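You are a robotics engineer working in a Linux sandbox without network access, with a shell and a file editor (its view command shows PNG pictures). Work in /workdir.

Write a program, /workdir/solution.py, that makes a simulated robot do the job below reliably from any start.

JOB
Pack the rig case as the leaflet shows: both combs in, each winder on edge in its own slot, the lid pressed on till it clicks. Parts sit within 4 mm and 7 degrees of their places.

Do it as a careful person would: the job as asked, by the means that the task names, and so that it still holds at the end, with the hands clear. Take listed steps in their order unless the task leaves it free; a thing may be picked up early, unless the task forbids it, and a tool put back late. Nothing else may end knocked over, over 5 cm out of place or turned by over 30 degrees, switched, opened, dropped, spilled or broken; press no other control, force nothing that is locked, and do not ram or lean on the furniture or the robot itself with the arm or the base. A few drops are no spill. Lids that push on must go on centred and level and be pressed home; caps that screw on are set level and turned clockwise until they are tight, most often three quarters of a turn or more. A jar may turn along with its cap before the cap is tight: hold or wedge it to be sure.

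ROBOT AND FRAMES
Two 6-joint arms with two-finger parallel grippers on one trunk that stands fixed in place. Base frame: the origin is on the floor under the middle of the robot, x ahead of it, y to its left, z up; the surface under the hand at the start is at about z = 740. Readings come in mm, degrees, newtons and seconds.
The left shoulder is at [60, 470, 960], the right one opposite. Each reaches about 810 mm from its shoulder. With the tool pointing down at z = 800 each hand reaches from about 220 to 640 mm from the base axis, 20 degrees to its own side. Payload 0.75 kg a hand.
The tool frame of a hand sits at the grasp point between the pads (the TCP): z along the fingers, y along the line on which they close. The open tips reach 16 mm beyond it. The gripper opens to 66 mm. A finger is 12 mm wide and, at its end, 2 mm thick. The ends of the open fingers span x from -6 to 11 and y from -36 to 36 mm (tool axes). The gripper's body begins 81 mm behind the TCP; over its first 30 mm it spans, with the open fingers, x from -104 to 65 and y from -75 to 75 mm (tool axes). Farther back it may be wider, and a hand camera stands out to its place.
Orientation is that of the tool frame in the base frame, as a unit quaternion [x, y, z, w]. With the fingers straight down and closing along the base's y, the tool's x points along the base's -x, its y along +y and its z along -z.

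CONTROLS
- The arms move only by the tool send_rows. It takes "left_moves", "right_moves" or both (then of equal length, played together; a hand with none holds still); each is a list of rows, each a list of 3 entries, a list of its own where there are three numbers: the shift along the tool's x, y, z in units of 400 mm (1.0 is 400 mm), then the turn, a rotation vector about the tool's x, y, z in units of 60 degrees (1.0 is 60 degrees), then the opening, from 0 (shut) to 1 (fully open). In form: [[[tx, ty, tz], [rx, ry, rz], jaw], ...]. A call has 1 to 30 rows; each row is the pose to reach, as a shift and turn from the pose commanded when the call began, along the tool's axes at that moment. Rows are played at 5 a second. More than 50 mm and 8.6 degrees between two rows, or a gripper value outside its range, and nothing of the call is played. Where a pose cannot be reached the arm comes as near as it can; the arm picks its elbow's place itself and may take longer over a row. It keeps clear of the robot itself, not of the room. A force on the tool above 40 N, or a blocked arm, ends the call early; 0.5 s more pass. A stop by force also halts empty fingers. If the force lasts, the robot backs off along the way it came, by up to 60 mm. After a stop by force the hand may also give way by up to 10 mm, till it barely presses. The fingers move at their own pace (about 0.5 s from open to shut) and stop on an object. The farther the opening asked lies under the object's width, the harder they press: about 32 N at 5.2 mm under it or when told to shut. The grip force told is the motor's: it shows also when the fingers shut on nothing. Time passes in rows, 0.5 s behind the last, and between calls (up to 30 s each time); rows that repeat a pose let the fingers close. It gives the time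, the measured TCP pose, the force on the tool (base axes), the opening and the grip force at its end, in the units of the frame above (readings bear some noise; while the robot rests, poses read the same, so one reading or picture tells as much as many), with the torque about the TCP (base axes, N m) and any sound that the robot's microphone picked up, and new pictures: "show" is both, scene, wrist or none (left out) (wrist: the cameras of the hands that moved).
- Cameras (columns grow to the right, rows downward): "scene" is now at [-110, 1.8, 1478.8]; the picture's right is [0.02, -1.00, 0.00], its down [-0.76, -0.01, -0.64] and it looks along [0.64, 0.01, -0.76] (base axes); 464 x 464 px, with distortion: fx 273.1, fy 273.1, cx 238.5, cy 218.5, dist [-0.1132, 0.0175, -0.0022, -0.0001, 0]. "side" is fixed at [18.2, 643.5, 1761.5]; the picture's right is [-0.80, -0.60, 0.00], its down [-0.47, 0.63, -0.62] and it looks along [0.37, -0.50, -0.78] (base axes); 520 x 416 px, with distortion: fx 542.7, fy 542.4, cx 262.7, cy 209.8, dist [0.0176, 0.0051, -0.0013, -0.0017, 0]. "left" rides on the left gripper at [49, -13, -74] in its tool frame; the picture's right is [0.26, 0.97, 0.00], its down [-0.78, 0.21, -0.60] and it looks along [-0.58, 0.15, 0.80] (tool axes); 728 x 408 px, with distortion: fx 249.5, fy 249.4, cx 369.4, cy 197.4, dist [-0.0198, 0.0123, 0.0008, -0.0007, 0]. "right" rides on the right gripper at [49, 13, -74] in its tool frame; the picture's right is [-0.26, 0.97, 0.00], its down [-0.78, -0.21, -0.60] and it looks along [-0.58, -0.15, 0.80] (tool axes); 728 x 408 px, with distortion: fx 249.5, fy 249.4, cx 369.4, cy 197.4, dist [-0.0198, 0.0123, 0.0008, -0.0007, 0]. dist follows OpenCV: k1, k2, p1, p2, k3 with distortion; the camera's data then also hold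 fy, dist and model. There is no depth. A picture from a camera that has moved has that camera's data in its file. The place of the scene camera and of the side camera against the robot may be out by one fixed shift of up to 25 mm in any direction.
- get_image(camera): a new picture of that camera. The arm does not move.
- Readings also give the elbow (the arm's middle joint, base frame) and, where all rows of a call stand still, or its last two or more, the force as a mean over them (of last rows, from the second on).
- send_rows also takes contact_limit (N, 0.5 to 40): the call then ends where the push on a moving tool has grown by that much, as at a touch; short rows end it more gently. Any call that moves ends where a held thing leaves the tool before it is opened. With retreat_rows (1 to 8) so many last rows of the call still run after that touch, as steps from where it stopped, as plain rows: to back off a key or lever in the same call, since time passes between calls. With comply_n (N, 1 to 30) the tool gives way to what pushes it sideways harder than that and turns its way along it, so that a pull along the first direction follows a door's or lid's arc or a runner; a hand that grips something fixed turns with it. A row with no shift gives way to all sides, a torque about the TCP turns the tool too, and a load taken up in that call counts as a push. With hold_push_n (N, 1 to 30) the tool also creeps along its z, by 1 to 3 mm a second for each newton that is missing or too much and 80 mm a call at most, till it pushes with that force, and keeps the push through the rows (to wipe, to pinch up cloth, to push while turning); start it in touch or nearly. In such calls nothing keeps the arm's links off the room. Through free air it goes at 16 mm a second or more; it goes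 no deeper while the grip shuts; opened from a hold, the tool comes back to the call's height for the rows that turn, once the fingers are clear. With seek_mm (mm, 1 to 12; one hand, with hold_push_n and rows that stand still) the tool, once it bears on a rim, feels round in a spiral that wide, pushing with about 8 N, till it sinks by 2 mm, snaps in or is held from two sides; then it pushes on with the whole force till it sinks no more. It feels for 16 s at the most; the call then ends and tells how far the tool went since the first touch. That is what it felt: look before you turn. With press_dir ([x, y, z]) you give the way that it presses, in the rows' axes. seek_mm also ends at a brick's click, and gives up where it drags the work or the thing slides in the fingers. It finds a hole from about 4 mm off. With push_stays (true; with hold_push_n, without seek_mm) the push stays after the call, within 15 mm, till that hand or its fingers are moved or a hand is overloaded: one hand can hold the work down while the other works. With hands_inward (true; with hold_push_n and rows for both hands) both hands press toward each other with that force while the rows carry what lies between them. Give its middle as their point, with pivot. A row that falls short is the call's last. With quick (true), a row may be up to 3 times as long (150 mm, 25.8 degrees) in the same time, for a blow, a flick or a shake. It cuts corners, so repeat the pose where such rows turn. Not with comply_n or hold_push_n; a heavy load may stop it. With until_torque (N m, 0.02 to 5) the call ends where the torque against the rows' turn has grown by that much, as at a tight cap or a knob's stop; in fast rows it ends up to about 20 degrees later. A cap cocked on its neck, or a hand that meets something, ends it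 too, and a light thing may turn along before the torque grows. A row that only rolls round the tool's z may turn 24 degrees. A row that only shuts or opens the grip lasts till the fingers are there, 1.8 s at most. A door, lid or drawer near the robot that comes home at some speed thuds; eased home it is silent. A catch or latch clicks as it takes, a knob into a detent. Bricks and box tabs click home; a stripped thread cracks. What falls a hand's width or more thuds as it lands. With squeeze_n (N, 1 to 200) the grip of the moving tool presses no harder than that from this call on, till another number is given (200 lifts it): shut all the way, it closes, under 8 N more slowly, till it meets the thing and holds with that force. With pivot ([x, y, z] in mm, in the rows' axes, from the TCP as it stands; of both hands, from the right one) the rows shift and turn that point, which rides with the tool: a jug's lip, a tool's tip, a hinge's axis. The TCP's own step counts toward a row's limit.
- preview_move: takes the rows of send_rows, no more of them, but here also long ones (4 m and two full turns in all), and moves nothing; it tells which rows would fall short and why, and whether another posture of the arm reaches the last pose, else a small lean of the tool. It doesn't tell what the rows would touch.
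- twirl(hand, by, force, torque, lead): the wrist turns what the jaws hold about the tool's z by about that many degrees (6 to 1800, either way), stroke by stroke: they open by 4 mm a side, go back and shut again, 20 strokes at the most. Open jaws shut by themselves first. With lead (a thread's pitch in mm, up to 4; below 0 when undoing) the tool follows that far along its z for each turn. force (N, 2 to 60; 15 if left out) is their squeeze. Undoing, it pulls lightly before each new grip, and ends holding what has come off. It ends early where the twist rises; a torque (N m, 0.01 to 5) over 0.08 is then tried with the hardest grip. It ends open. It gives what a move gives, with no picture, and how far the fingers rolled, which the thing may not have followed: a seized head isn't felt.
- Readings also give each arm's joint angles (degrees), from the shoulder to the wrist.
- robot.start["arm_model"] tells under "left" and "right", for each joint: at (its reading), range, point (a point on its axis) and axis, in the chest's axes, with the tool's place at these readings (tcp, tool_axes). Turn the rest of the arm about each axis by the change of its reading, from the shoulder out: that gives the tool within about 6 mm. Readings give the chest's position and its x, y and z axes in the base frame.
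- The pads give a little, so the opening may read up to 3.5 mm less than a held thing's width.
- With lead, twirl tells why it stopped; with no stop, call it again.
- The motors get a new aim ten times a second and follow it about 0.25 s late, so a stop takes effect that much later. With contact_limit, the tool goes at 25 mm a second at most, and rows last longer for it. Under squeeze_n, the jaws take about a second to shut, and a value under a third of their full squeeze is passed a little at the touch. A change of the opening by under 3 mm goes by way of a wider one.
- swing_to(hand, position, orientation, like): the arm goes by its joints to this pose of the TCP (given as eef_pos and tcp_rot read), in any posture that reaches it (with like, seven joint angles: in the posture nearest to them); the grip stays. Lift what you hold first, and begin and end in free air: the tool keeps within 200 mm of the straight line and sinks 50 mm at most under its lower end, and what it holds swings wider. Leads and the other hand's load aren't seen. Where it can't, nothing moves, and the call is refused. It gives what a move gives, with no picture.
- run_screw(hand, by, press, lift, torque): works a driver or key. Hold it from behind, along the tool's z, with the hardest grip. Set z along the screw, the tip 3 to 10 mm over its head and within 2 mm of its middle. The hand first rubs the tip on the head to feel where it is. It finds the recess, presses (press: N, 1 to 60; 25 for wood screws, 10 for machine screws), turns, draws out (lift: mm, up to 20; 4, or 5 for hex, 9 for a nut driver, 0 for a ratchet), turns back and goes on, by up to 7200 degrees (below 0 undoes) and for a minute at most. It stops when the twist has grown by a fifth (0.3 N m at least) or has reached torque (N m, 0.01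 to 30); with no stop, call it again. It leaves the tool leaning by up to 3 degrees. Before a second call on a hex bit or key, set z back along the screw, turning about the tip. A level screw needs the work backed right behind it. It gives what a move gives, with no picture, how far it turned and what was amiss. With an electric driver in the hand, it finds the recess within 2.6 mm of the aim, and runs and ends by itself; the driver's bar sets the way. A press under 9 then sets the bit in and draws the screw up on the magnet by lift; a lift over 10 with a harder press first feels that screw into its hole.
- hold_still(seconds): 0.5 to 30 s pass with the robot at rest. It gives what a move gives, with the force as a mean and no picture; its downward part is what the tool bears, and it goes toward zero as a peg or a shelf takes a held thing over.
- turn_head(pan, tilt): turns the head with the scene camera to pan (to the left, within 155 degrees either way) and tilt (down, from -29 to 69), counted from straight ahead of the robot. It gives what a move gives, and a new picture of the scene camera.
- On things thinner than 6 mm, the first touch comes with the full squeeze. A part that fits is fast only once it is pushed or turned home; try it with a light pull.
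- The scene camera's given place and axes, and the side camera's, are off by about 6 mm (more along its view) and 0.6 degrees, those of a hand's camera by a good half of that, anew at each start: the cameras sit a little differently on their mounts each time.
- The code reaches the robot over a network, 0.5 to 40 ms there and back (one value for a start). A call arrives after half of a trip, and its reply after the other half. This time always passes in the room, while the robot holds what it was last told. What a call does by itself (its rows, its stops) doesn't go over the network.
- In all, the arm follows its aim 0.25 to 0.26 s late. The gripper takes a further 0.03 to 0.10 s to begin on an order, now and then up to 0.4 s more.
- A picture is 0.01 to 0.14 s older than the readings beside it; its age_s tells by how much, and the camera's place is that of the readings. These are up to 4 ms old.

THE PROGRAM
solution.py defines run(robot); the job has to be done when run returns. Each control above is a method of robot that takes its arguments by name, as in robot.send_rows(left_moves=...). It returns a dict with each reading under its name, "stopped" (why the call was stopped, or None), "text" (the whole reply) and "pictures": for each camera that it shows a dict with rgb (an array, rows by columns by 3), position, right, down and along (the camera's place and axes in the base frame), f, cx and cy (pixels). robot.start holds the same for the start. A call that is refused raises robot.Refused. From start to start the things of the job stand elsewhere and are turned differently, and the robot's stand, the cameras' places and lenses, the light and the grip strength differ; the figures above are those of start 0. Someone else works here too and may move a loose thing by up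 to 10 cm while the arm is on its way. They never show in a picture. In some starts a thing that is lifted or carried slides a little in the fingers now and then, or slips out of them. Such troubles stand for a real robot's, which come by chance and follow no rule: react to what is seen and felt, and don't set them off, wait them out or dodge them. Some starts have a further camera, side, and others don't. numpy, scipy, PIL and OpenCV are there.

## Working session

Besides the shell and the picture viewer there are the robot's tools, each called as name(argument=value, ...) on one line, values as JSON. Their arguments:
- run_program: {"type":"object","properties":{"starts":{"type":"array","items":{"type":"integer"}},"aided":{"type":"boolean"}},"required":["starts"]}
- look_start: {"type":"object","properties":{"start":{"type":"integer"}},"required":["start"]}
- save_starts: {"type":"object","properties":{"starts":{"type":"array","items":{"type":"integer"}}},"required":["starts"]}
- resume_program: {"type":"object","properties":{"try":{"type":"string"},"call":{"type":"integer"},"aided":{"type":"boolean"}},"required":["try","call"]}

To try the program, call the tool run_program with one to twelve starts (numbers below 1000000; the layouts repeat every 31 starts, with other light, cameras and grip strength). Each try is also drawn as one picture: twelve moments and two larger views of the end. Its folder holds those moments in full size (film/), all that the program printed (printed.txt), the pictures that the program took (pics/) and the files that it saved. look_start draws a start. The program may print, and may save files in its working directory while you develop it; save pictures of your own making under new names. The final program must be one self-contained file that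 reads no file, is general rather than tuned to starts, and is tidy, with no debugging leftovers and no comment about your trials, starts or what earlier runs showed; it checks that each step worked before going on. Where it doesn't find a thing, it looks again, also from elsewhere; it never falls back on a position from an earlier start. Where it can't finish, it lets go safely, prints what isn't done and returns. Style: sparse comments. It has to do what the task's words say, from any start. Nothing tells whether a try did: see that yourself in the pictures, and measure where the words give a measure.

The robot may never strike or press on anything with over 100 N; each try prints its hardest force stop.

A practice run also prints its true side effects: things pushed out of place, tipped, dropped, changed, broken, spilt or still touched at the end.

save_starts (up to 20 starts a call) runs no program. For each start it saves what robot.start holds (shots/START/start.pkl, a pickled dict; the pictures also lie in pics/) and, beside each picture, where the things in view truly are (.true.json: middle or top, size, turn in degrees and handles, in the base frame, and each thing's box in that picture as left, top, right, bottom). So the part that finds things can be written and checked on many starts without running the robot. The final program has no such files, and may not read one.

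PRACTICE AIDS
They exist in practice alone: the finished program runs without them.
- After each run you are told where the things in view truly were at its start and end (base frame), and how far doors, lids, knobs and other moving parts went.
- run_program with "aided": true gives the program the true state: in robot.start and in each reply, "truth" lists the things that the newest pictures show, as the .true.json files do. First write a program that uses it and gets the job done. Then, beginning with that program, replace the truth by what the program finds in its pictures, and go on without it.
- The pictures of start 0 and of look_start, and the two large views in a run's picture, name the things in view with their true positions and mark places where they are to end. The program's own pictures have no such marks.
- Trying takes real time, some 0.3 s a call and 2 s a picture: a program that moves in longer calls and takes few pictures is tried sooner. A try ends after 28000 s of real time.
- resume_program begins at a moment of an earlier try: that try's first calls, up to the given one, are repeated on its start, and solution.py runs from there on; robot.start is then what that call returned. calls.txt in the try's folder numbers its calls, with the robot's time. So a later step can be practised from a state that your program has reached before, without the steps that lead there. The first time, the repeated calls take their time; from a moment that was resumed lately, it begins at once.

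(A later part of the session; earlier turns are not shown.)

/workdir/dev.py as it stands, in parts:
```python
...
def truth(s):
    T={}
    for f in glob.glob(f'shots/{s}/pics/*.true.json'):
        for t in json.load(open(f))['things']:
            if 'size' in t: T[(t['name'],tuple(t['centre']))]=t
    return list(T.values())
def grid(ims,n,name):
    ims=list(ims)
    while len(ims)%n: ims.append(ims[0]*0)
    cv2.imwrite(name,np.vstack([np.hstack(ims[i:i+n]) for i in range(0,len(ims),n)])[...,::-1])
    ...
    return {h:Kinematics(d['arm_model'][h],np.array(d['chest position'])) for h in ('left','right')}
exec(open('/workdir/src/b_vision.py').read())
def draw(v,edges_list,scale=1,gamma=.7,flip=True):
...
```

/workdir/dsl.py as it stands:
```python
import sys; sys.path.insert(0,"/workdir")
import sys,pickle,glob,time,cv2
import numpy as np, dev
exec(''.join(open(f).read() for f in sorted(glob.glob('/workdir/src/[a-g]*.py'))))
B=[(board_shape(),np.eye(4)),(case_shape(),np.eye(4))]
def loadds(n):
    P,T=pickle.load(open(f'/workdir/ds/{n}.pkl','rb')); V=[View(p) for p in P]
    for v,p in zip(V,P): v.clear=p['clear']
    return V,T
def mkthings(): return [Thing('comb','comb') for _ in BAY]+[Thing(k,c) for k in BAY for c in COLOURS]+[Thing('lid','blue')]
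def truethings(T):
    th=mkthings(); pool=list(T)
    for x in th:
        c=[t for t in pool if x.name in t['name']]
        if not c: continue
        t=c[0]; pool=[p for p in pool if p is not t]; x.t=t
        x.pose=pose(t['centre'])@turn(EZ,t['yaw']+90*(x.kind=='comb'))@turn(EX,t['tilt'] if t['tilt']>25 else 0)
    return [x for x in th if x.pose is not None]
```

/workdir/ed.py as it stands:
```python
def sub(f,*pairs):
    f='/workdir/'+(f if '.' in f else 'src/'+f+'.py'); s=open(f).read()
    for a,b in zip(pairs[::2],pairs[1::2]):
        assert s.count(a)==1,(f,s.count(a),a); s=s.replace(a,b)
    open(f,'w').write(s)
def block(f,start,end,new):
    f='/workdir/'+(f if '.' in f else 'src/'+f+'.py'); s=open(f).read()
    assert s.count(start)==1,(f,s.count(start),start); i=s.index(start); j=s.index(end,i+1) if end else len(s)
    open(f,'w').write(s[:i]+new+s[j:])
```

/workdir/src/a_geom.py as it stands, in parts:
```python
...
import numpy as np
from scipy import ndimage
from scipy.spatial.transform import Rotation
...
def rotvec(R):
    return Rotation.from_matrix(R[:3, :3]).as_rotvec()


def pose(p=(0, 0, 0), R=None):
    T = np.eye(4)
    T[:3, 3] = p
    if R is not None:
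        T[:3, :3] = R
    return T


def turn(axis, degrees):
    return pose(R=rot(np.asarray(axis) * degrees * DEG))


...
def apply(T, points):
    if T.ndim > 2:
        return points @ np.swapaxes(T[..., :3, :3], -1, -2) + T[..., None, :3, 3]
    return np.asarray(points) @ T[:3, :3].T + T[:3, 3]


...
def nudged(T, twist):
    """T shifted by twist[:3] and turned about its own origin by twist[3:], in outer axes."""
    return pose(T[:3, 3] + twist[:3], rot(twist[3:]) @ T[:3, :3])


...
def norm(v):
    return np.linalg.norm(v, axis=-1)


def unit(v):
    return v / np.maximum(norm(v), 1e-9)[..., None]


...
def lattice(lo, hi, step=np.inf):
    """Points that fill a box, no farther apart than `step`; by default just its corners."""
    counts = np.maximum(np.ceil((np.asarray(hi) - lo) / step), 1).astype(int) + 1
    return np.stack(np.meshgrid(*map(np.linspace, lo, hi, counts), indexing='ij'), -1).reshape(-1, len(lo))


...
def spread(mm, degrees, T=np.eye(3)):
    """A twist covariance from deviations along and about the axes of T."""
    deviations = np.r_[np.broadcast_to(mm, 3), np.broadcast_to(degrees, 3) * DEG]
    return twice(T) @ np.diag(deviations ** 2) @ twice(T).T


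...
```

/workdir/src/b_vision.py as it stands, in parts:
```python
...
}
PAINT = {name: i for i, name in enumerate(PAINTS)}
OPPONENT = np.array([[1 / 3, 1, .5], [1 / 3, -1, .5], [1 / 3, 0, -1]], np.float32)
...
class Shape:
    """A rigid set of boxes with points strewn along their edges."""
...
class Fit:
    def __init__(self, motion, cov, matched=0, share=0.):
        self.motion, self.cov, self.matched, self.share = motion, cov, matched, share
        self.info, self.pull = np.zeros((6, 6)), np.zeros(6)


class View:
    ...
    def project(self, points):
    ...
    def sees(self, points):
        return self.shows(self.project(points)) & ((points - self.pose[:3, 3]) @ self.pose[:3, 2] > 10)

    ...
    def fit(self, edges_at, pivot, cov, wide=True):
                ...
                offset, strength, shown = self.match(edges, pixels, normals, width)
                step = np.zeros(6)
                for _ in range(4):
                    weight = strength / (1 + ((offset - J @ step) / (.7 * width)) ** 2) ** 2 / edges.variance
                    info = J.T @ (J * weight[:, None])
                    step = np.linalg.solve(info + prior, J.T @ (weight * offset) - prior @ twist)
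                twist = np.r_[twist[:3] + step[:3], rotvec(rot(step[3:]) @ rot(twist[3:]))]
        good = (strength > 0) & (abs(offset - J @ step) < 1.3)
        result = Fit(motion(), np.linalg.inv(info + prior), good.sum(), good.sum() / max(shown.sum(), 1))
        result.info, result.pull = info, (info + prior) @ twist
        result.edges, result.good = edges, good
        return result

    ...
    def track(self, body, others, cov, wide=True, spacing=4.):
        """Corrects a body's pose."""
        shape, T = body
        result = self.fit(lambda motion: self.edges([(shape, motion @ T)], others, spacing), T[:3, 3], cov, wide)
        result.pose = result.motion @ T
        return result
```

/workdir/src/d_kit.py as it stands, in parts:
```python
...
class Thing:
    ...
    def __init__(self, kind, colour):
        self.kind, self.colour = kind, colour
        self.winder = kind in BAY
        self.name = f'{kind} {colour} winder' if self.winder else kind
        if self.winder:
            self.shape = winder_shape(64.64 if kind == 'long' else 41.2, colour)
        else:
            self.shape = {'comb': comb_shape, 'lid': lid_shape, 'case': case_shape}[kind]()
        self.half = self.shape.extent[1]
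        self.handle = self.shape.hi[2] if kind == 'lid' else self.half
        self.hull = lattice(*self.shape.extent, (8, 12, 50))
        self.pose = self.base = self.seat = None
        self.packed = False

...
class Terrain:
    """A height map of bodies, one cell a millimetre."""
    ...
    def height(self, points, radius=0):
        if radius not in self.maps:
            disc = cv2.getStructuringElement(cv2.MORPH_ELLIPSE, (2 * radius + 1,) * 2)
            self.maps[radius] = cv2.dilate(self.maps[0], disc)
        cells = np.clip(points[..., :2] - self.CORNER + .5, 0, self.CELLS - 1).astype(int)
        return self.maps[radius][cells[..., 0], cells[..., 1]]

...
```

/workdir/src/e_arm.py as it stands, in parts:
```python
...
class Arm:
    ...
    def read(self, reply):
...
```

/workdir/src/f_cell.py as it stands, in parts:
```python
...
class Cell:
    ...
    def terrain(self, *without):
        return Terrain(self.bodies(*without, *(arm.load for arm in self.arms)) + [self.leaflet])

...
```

```bash
cd /workdir && export OMP_NUM_THREADS=1
python3 - <<'E'
import dev,numpy as np
for s in (0,1,2,3,22):
    print([(t['centre'],t['size'],t['yaw'],t['tilt']) for t in dev.truth(s) if 'leaflet' in t['name']])
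print(sorted({t['name'] for s in range(31) for t in dev.truth(s)}))
for s in range(31):
    T=dev.truth(s); o=np.array([t for t in T if t['name']=='rig case'][0]['centre'])-[0,0,12]
    print(s,o[:2].astype(int),' | '.join('%s %s y%d t%d'%(t['name'].replace(' winder','').replace('slotted ',''),(np.array(t['centre'])-o).astype(int).tolist(),t['yaw'],t['tilt']) for t in T if t['tilt']>3 and ('winder' in t['name'] or 'comb' in t['name'] or 'lid' in t['name'])))
E
python3 - <<'E'
import cv2,numpy as np
a=cv2.imread('/workdir/runs/009_start22/pics/003_scene.png')[20:150,150:310]; a=cv2.resize(a,None,fx=4,fy=4,interpolation=cv2.INTER_CUBIC)
b=cv2.imread('/workdir/start0/pics/000_side.png'); b=cv2.resize(b[0:173,60:300],(720,520),interpolation=cv2.INTER_CUBIC)
cv2.imwrite('/workdir/v/a.png',np.hstack([a,b]))
E
```

```text
[]
[]
[]
[]
[]
['case kit board', 'case lid', 'long blue winder', 'long green winder', 'long orange winder', 'long red winder', 'long yellow winder', 'rig case', 'short blue winder', 'short green winder', 'short orange winder', 'short red winder', 'short yellow winder', 'slotted comb']
0 [557  -5] long orange [-210, 318, -7] y99 t90
1 [507 -55] 
2 [ 507 -155] comb [-196, 45, 3] y-178 t38 | short blue [163, 351, -1] y-116 t101
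3 [507  45] long orange [146, 310, 13] y-159 t10 | short green [160, 61, -7] y-97 t90 | short yellow [-207, -37, -7] y-100 t90
4 [557  -5] long orange [162, 291, 11] y-162 t8 | short green [-213, 92, -7] y110 t90 | short red [-213, -135, -7] y-70 t90
5 [507  -5] short orange [149, 284, 12] y-25 t14
6 [ 507 -105] short blue [155, 253, -7] y97 t90 | short yellow [172, 331, -1] y-135 t95
7 [507  45] 
8 [507  45] 
9 [507 -55] short blue [-209, 150, -7] y-95 t90 | short red [-212, 307, -7] y72 t90
10 [557  -5] 
11 [457 -55] short blue [166, 330, -7] y-105 t90 | short red [-214, 151, -7] y-74 t90
12 [ 457 -105] comb [-210, -120, 3] y179 t90
13 [507  45] 
14 [ 507 -105] 
15 [ 507 -105] 
16 [ 557 -155] 
17 [507 -55] long blue [-214, 82, -7] y97 t90 | short red [-215, 307, -4] y-125 t103
18 [507  45] comb [-202, -100, 3] y-5 t33
19 [ 507 -155] 
20 [507 -55] long red [144, 308, 14] y151 t11
21 [ 507 -155] short orange [-212, 172, -7] y109 t90
22 [507 -55] long orange [140, 326, 14] y-32 t12 | short red [-211, 24, -7] y-74 t90
23 [507  -5] long yellow [-200, 88, -7] y-90 t90
24 [507 -55] long blue [-214, 303, -7] y103 t90 | short blue [162, 303, -7] y75 t90
25 [557  -5] comb [-202, -18, 3] y-175 t32
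26 [ 507 -155] short blue [157, -27, -7] y86 t90 | short yellow [142, 305, 14] y175 t16
27 [557  -5] long orange [-213, 269, -7] y-83 t90 | short red [-203, 71, -7] y89 t90
28 [507  -5] long orange [159, 243, -7] y94 t90 | short orange [-210, 205, -7] y-92 t90
29 [557  -5] long orange [157, 342, 12] y-162 t8
30 [557  -5] long orange [142, 312, 14] y-26 t11
```

View /workdir/v/a.png

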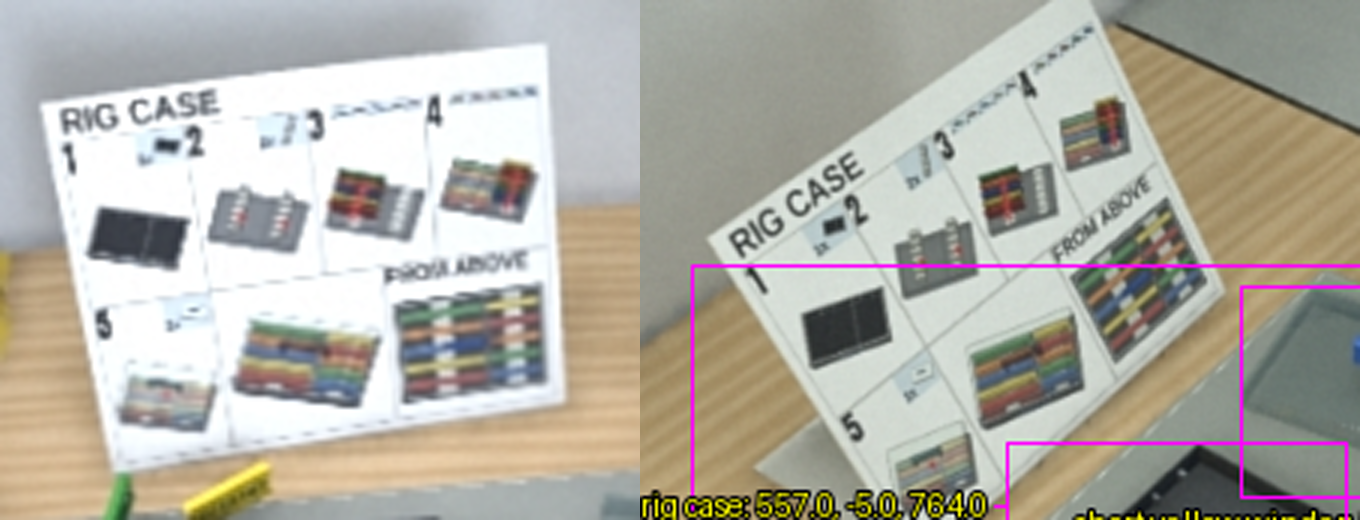

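```bash
cd /workdir && export OMP_NUM_THREADS=1 && cat >> src/g_find.py <<'E'


def colour_masks(looks):
    """Which pixels show each colour, given their features relative to the board's."""
    hue, purity = np.arctan2(looks[..., 2], looks[..., 1]) / DEG % 360, norm(looks[..., 1:])
    return {colour: (hue > a) & (hue < b) & (purity > least) for colour, (a, b, least) in HUES.items()}


def disc(radius):
    return cv2.getStructuringElement(cv2.MORPH_ELLIPSE, (2 * radius + 1,) * 2)


class Chart:
    """A picture laid flat just above the board; for each paint a cell is unknown (0), without it (1) or with it (2)."""

    STEP, LEVEL = 2, 10.
    GRID = np.stack(np.meshgrid(np.arange(-320., 380, STEP), np.arange(-540., 580, STEP), LEVEL, indexing='ij'), -1)[:, :, 0]

    def __init__(self, view):
        self.view, self.eye = view, view.pose[:3, 3]
        pixels = view.project(self.GRID)
        clear = view.sees(self.GRID) & (unit(self.eye - self.GRID)[..., 2] > .5)
        looks = cv2.remap(view.features, pixels.astype(np.float32), None, cv2.INTER_LINEAR)
        x, y = self.GRID[..., 0], self.GRID[..., 1]
        board = (abs(x + 25) < 160) & (abs(y) < 390)
        bare = clear & board & ((abs(x) > 85) | (abs(y) > 130)) & (norm(looks[..., 1:]) < .25)
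        self.grey = np.median(looks[bare], 0) if bare.sum() > 200 else LOOKS[PAINT['board']]
        looks -= self.grey
        masks = colour_masks(looks)
        known = clear & ~np.any(list(masks.values()), 0)
        pale, light = norm(looks[..., 1:]) < .18, np.where(clear, looks[..., 0], 1)
        masks['comb'] = pale & (light > 0) & (cv2.morphologyEx(light, cv2.MORPH_TOPHAT, np.ones((21, 21))) > .22)
        masks['paper'] = pale & ~board
        self.cells = {}
        for paint, mask in masks.items():
            mask = cv2.morphologyEx((mask & clear).astype(np.uint8), cv2.MORPH_OPEN, disc(1))
            mask = cv2.morphologyEx(mask, cv2.MORPH_CLOSE, disc(5 if paint == 'comb' else 3))
            self.cells[paint] = np.where(mask, 2, known).astype(np.uint8)

    def blobs(self, paint):
        count, labels, stats, _ = cv2.connectedComponentsWithStats(self.cells[paint] // 2)
        return [self.GRID[labels == k] for k in range(1, count) if stats[k, cv2.CC_STAT_AREA] > 60]

    def at_height(self, points, z):
        return self.eye + (points - self.eye) * (z - self.eye[2]) / np.minimum(points[..., 2:] - self.eye[2], -10)

    def tally(self, paint, corners):
        """Counts the cells of each kind in the rim around a convex body's outline, and within it."""
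        outline = (self.at_height(corners, self.LEVEL) - self.GRID[0, 0])[:, :2] / self.STEP
        (top, left), (bottom, right) = np.maximum([outline.min(0) - 5, outline.max(0) + 7], 0).astype(int)
        window = self.cells[paint][top:bottom, left:right]
        if not window.size:
            return np.zeros((2, 3))
        zones = np.zeros(window.shape, np.uint8)
        hull = cv2.convexHull(((outline - (top, left))[:, ::-1] * 8).astype(np.int32))
        cv2.polylines(zones, [hull], True, 3, 9, shift=3)
        cv2.fillConvexPoly(zones, hull, 6, shift=3)
        return np.bincount((zones + window).ravel(), minlength=9).reshape(3, 3)[1:]


def overlap(charts, paint, corners):
    """How well a convex body's outlines agree with the patches of its paint, 0 to 1."""
    rim, within = sum(chart.tally(paint, corners) for chart in charts)
    return within[2] / (within @ [.03, 1, 1] + rim[2] + 10)


def fit_outline(charts, paint, corners, T, scales):
    """Moves a convex body, by about `scales` (a twist), till its outlines agree best."""
    free = np.diag(scales)[np.flatnonzero(scales)]
    result = optimize.minimize(lambda z: .002 * z @ z - overlap(charts, paint, apply(nudged(T, z @ free), corners)),
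                               np.zeros(len(free)), method='Nelder-Mead',
                               options=dict(initial_simplex=np.eye(len(free) + 1, len(free), -1), xatol=.1, fatol=.005))
    return -result.fun, nudged(T, result.x @ free)


def guesses(charts, thing, terrain):
    """The poses in which the part could have made the patches of its colour, the likeliest first."""
    found, seeds = [], []
    for chart in charts:
        for blob in chart.blobs(thing.colour):
            _, sizes, axes = np.linalg.svd(blob - blob.mean(0), full_matrices=False)
            length = sizes[0] * np.sqrt(12 / len(blob))
            spare = length / 2 - thing.patch[:, 0].max()
            for middle in [blob.mean(0) + k * spare * axes[0] for k in (SIDES if spare > 35 else [0])]:
                if all(norm(middle - other) > 18 or abs(axes[0] @ axis) < .95 for other, axis in seeds):
                    seeds.append((middle, axes[0]))
                    found += stances(charts, chart, thing, terrain, middle, axes[0])
    found.sort(key=lambda guess: -guess[0])
    scales = np.r_[5, 5, 4, np.array([7, 7, 5]) * DEG]
    found = [fit_outline(near, thing.colour, thing.patch, T, scales) for _, T, near in found[:6]]
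    return sorted(found, key=lambda guess: -guess[0])


def stances(charts, chart, thing, terrain, middle, heading):
    near = [c for c in charts if c.tally(thing.colour, middle + lattice((-30, -30, 0), (30, 30, 0)))[1, 1:].sum() > 300]
    for roll in (0, 90) if thing.kind != 'lid' else (0,):
        T = turn(EZ, np.arctan2(heading[1], heading[0]) / DEG) @ turn(EX, roll)
        hull = apply(T, thing.hull)
        T[:3, 3] = chart.at_height(middle, np.median(terrain.height(middle + hull)) - hull[:, 2].min())
        yield *fit_outline(near or [chart], thing.colour, thing.patch, T, [10, 10, 0, 0, 0, 10 * DEG]), near or [chart]
E
python3 - <<'E'
from ed import *
sub('a_geom','from scipy import ndimage','from scipy import ndimage, optimize')
sub('b_vision',"PAINT = {name","HUES = {'red': (8, 45, .35), 'orange': (48, 71, .52), 'yellow': (75, 108, .4),\n        'green': (115, 190, .25), 'blue': (205, 260, .25)}\nPAINT = {name",
"def __init__(self, motion, cov, matched=0, share=0.):\n        self.motion, self.cov, self.matched, self.share = motion, cov, matched, share","def __init__(self, motion, cov, matched=0, shown=0):\n        self.motion, self.cov, self.matched, self.shown = motion, cov, matched, shown\n        self.share = matched / max(shown, 1)",
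"good.sum(), good.sum() / max(shown.sum(), 1))","good.sum(), (shown | good).sum())")
sub('d_kit',"        self.pose = self.base","        painted = self.shape.paint == PAINT[colour]\n        self.patch = lattice(self.shape.lo[painted].min(0), self.shape.hi[painted].max(0))\n        self.pose = self.base")
E
cat > tf.py <<'E'
exec(open('/workdir/dsl.py').read())
terr=Terrain(B)
def err(x,T):
    t=x.t; yaw=np.arctan2(T[1,0],T[0,0])/DEG-t['yaw']-90*(x.kind=='comb'); tilt=np.arccos(min(1,abs(T[2,2])))/DEG
    return norm(T[:3,3]-t['centre']),abs((yaw+90)%180-90),abs(tilt-min(t['tilt'],180-t['tilt']))
if __name__=='__main__':
  for n in sys.argv[1:]:
    V,T=loadds(n); th=truethings(T); t0=time.time(); C=[Chart(v) for v in V]; print('==',n,'%.1f'%(time.time()-t0))
    for x in th[1:]:
        t0=time.time(); g=guesses(C,x,terr)
        print('  %-19s'%x.name,' | '.join('%.2f: %.0f %.0f %.0f'%(s,*min(err(y,T) for y in th if y.name==x.name)) for s,T in g),'%.1fs'%(time.time()-t0))
E
python3 tf.py r22 r30
```

```text
== r22 0.5
  comb                0.76: 1 0 5 | 0.76: 1 0 4 | 0.76: 1 0 3 | 0.71: 2 0 3 | 0.71: 2 0 5 | 0.71: 1 1 1 1.0s
  long red winder     0.81: 3 0 4 | 0.79: 3 0 2 | 0.73: 200 64 5 | 0.73: 210 63 89 | 0.70: 324 17 88 | 0.67: 325 16 89 0.3s
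  long orange winder  0.89: 5 0 0 | 0.86: 3 0 1 | 0.84: 1 4 4 | 0.75: 9 6 68 | 0.75: 18 2 57 | 0.74: 10 6 71 0.2s
  long yellow winder  0.88: 1 1 0 | 0.88: 1 1 1 | 0.88: 2 1 1 | 0.70: 385 26 0 | 0.64: 9 1 87 | 0.64: 8 0 87 0.3s
  long green winder   0.84: 2 0 3 | 0.84: 2 0 2 | 0.68: 488 67 89 | 0.68: 521 63 89 | 0.62: 449 0 83 | 0.61: 470 78 3 0.2s
  long blue winder    0.84: 3 0 2 | 0.84: 3 0 2 | 0.83: 3 0 2 | 0.82: 3 0 2 | 0.62: 622 71 6 | 0.60: 68 6 4 0.3s
  short red winder    0.91: 2 1 6 | 0.91: 1 0 3 | 0.76: 322 17 89 | 0.70: 343 16 90 | 0.69: 545 48 0 | 0.69: 536 47 88 0.3s
  short orange winder 0.79: 2 1 4 | 0.78: 245 51 9 | 0.78: 224 52 7 | 0.76: 224 51 6 | 0.71: 251 50 77 | 0.70: 240 49 82 0.2s
  short yellow winder 0.84: 264 30 1 | 0.84: 264 30 1 | 0.79: 224 31 2 | 0.79: 2 2 3 | 0.70: 381 56 0 | 0.70: 390 59 90 0.2s
  short green winder  0.87: 1 1 7 | 0.87: 1 1 6 | 0.80: 240 77 2 | 0.73: 252 76 1 | 0.68: 496 37 89 | 0.67: 427 37 85 0.2s
  short blue winder   0.83: 2 1 4 | 0.77: 595 82 12 | 0.76: 42 6 1 | 0.76: 42 6 2 | 0.76: 41 7 2 | 0.75: 41 7 3 0.3s
  lid                 0.89: 2 1 5 | 0.87: 2 0 2 | 0.85: 2 0 2 | 0.72: 596 74 2 | 0.71: 596 74 3 | 0.66: 588 78 13 0.2s
== r30 0.5
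  comb                0.77: 2 0 3 | 0.77: 1 0 2 | 0.72: 1 0 6 | 0.72: 4 0 5 | 0.72: 7 1 80 | 0.71: 6 0 86 1.1s
  long red winder     0.86: 2 0 6 | 0.84: 2 0 2 | 0.83: 2 0 5 | 0.83: 2 0 2 | 0.72: 201 66 6 | 0.71: 157 62 88 0.4s
  long orange winder  0.89: 2 1 0 | 0.86: 3 1 1 | 0.77: 7 5 71 | 0.74: 13 3 65 | 0.59: 208 67 8 | 0.59: 207 68 8 0.3s
  long yellow winder  0.87: 2 1 3 | 0.87: 2 1 4 | 0.75: 22 0 2 | 0.69: 95 90 9 | 0.64: 12 2 90 | 0.62: 39 3 73 0.2s
  long green winder   0.83: 4 0 2 | 0.81: 2 0 2 | 0.81: 2 0 2 | 0.80: 2 0 2 | 0.69: 480 85 86 | 0.67: 470 79 1 0.3s
  long blue winder    0.82: 2 0 3 | 0.81: 3 1 4 | 0.65: 3 1 82 | 0.63: 4 4 89 | 0.62: 135 56 1 | 0.60: 132 55 2 0.3s
  short red winder    0.86: 2 1 3 | 0.86: 2 1 1 | 0.85: 1 0 1 | 0.79: 186 1 7 | 0.77: 187 0 7 | 0.74: 155 1 6 0.4s
  short orange winder 0.81: 215 59 5 | 0.77: 239 58 8 | 0.75: 2 1 3 | 0.75: 2 1 3 | 0.74: 3 0 4 | 0.71: 222 57 81 0.2s
  short yellow winder 0.81: 118 89 3 | 0.81: 118 89 2 | 0.80: 3 0 7 | 0.69: 12 3 83 | 0.65: 52 89 3 | 0.62: 110 87 85 0.2s
  short green winder  0.85: 2 1 7 | 0.85: 2 1 6 | 0.85: 2 1 6 | 0.77: 287 8 3 | 0.77: 287 10 4 | 0.73: 303 9 2 0.3s
  short blue winder   0.92: 1 0 1 | 0.89: 2 0 1 | 0.84: 118 57 7 | 0.82: 119 56 4 | 0.67: 3 1 78 | 0.67: 3 1 82 0.3s
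  lid                 0.81: 4 0 1 | 0.81: 4 1 1 | 0.80: 3 0 2 | 0.80: 4 0 1 | 0.78: 681 18 7 | 0.74: 569 79 8 0.3s
```

```bash
cd /workdir && export OMP_NUM_THREADS=1 && python3 - <<'E'
from ed import *
sub('g_find','True, 3, 9, shift=3','True, 3, 13, shift=3','outline.min(0) - 5, outline.max(0) + 7','outline.min(0) - 7, outline.max(0) + 9')
E
cat > tl.py <<'E'
exec(open('/workdir/dsl.py').read())
sheet=Shape([box((0,2),(-210,210),(0,297),'paper')],2.)
LEAN=float(sys.argv[1])
ims=[]
for n in sys.argv[2:]:
    V,T=loadds(n); C=[Chart(v) for v in V]; c=C[0]
    corners=apply(turn(EY,LEAN),lattice(*sheet.extent))
    g=[]
    for b in c.blobs('paper'):
        if len(b)>2000:
            p=c.at_height(np.array([np.percentile(b[:,0],5),np.median(b[b[:,0]<np.percentile(b[:,0],40),1]),10]),-12)
            g.append(fit_outline([c],'paper',corners,pose(p),[20,20,0,0,0,10*DEG]))
    s,T=max(g,key=lambda g:g[0]); print(n,np.round([x[0] for x in g],2),T[:3,3].round(),(rotvec(T)/DEG).round(1),end=' ')
    P=T@turn(EY,LEAN); cov=spread([8,8,2],[.3,3,2],T)
    for v in V:
        f=v.track((sheet,P),B,cov)
        if f.matched>40 and f.share>.5:
            P,cov=f.pose,f.cov+spread(.5,.2); print('|',f.matched,'%.2f'%f.share,P[:3,3].round(1),'%.1f'%(np.arccos(P[2,2])/DEG),end='')
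            pts=apply(P,np.c_[np.zeros(441*321),lattice((-220,-10),(220,310),1)]); 
            im=cv2.remap(v.rgb,v.project(pts).reshape(441,321,2).astype(np.float32),None,cv2.INTER_CUBIC).clip(0,255).astype(np.uint8).transpose(1,0,2)[::-1,::-1].copy(); cv2.rectangle(im,(10,13),(430,310),(255,0,0)); ims.append(im)
    print()
dev.grid(ims[:6],3,'v/a.png')
E
python3 tl.py 27 r22 r30 r7 r19
```

```text
r22 [0.54 0.85] [218. -56. -12.] [0.  0.  5.9] | 48 0.96 [222.2 -60.  -11.5] 27.0| 44 1.00 [219.5 -56.1  -9.3] 26.2| 45 1.00 [218.1 -56.3  -8.6] 26.2| 76 1.00 [217.4 -56.4  -8.3] 26.3
r30 [0.44 0.84] [215.   6. -12.] [ 0.   0.  10.7] | 98 1.00 [217.7   3.1 -11.8] 29.1| 60 0.92 [215.4   5.5  -9.1] 27.6
r7 [0.47 0.84] [194. -25. -12.] [0.  0.  2.8] | 51 1.00 [195.3 -30.9 -11.7] 27.5| 72 1.00 [193.7 -29.2 -10.5] 27.9| 52 1.00 [192.5 -27.4  -8.4] 26.6| 41 0.93 [192.3 -27.3  -7.9] 26.9| 59 0.97 [191.7 -27.2  -7.3] 28.4| 43 1.00 [191.5 -26.9  -7.2] 28.4
r19 [0.62 0.84] [219.  -3. -12.] [ 0.   0.  -7.7] | 41 1.00 [220.5  -4.8 -11.9] 27.8| 56 1.00 [220.6  -3.2  -9.8] 27.6| 70 1.00 [217.3  -2.   -7.8] 28.9| 77 0.99 [217.3  -1.5  -7.4] 28.7
```

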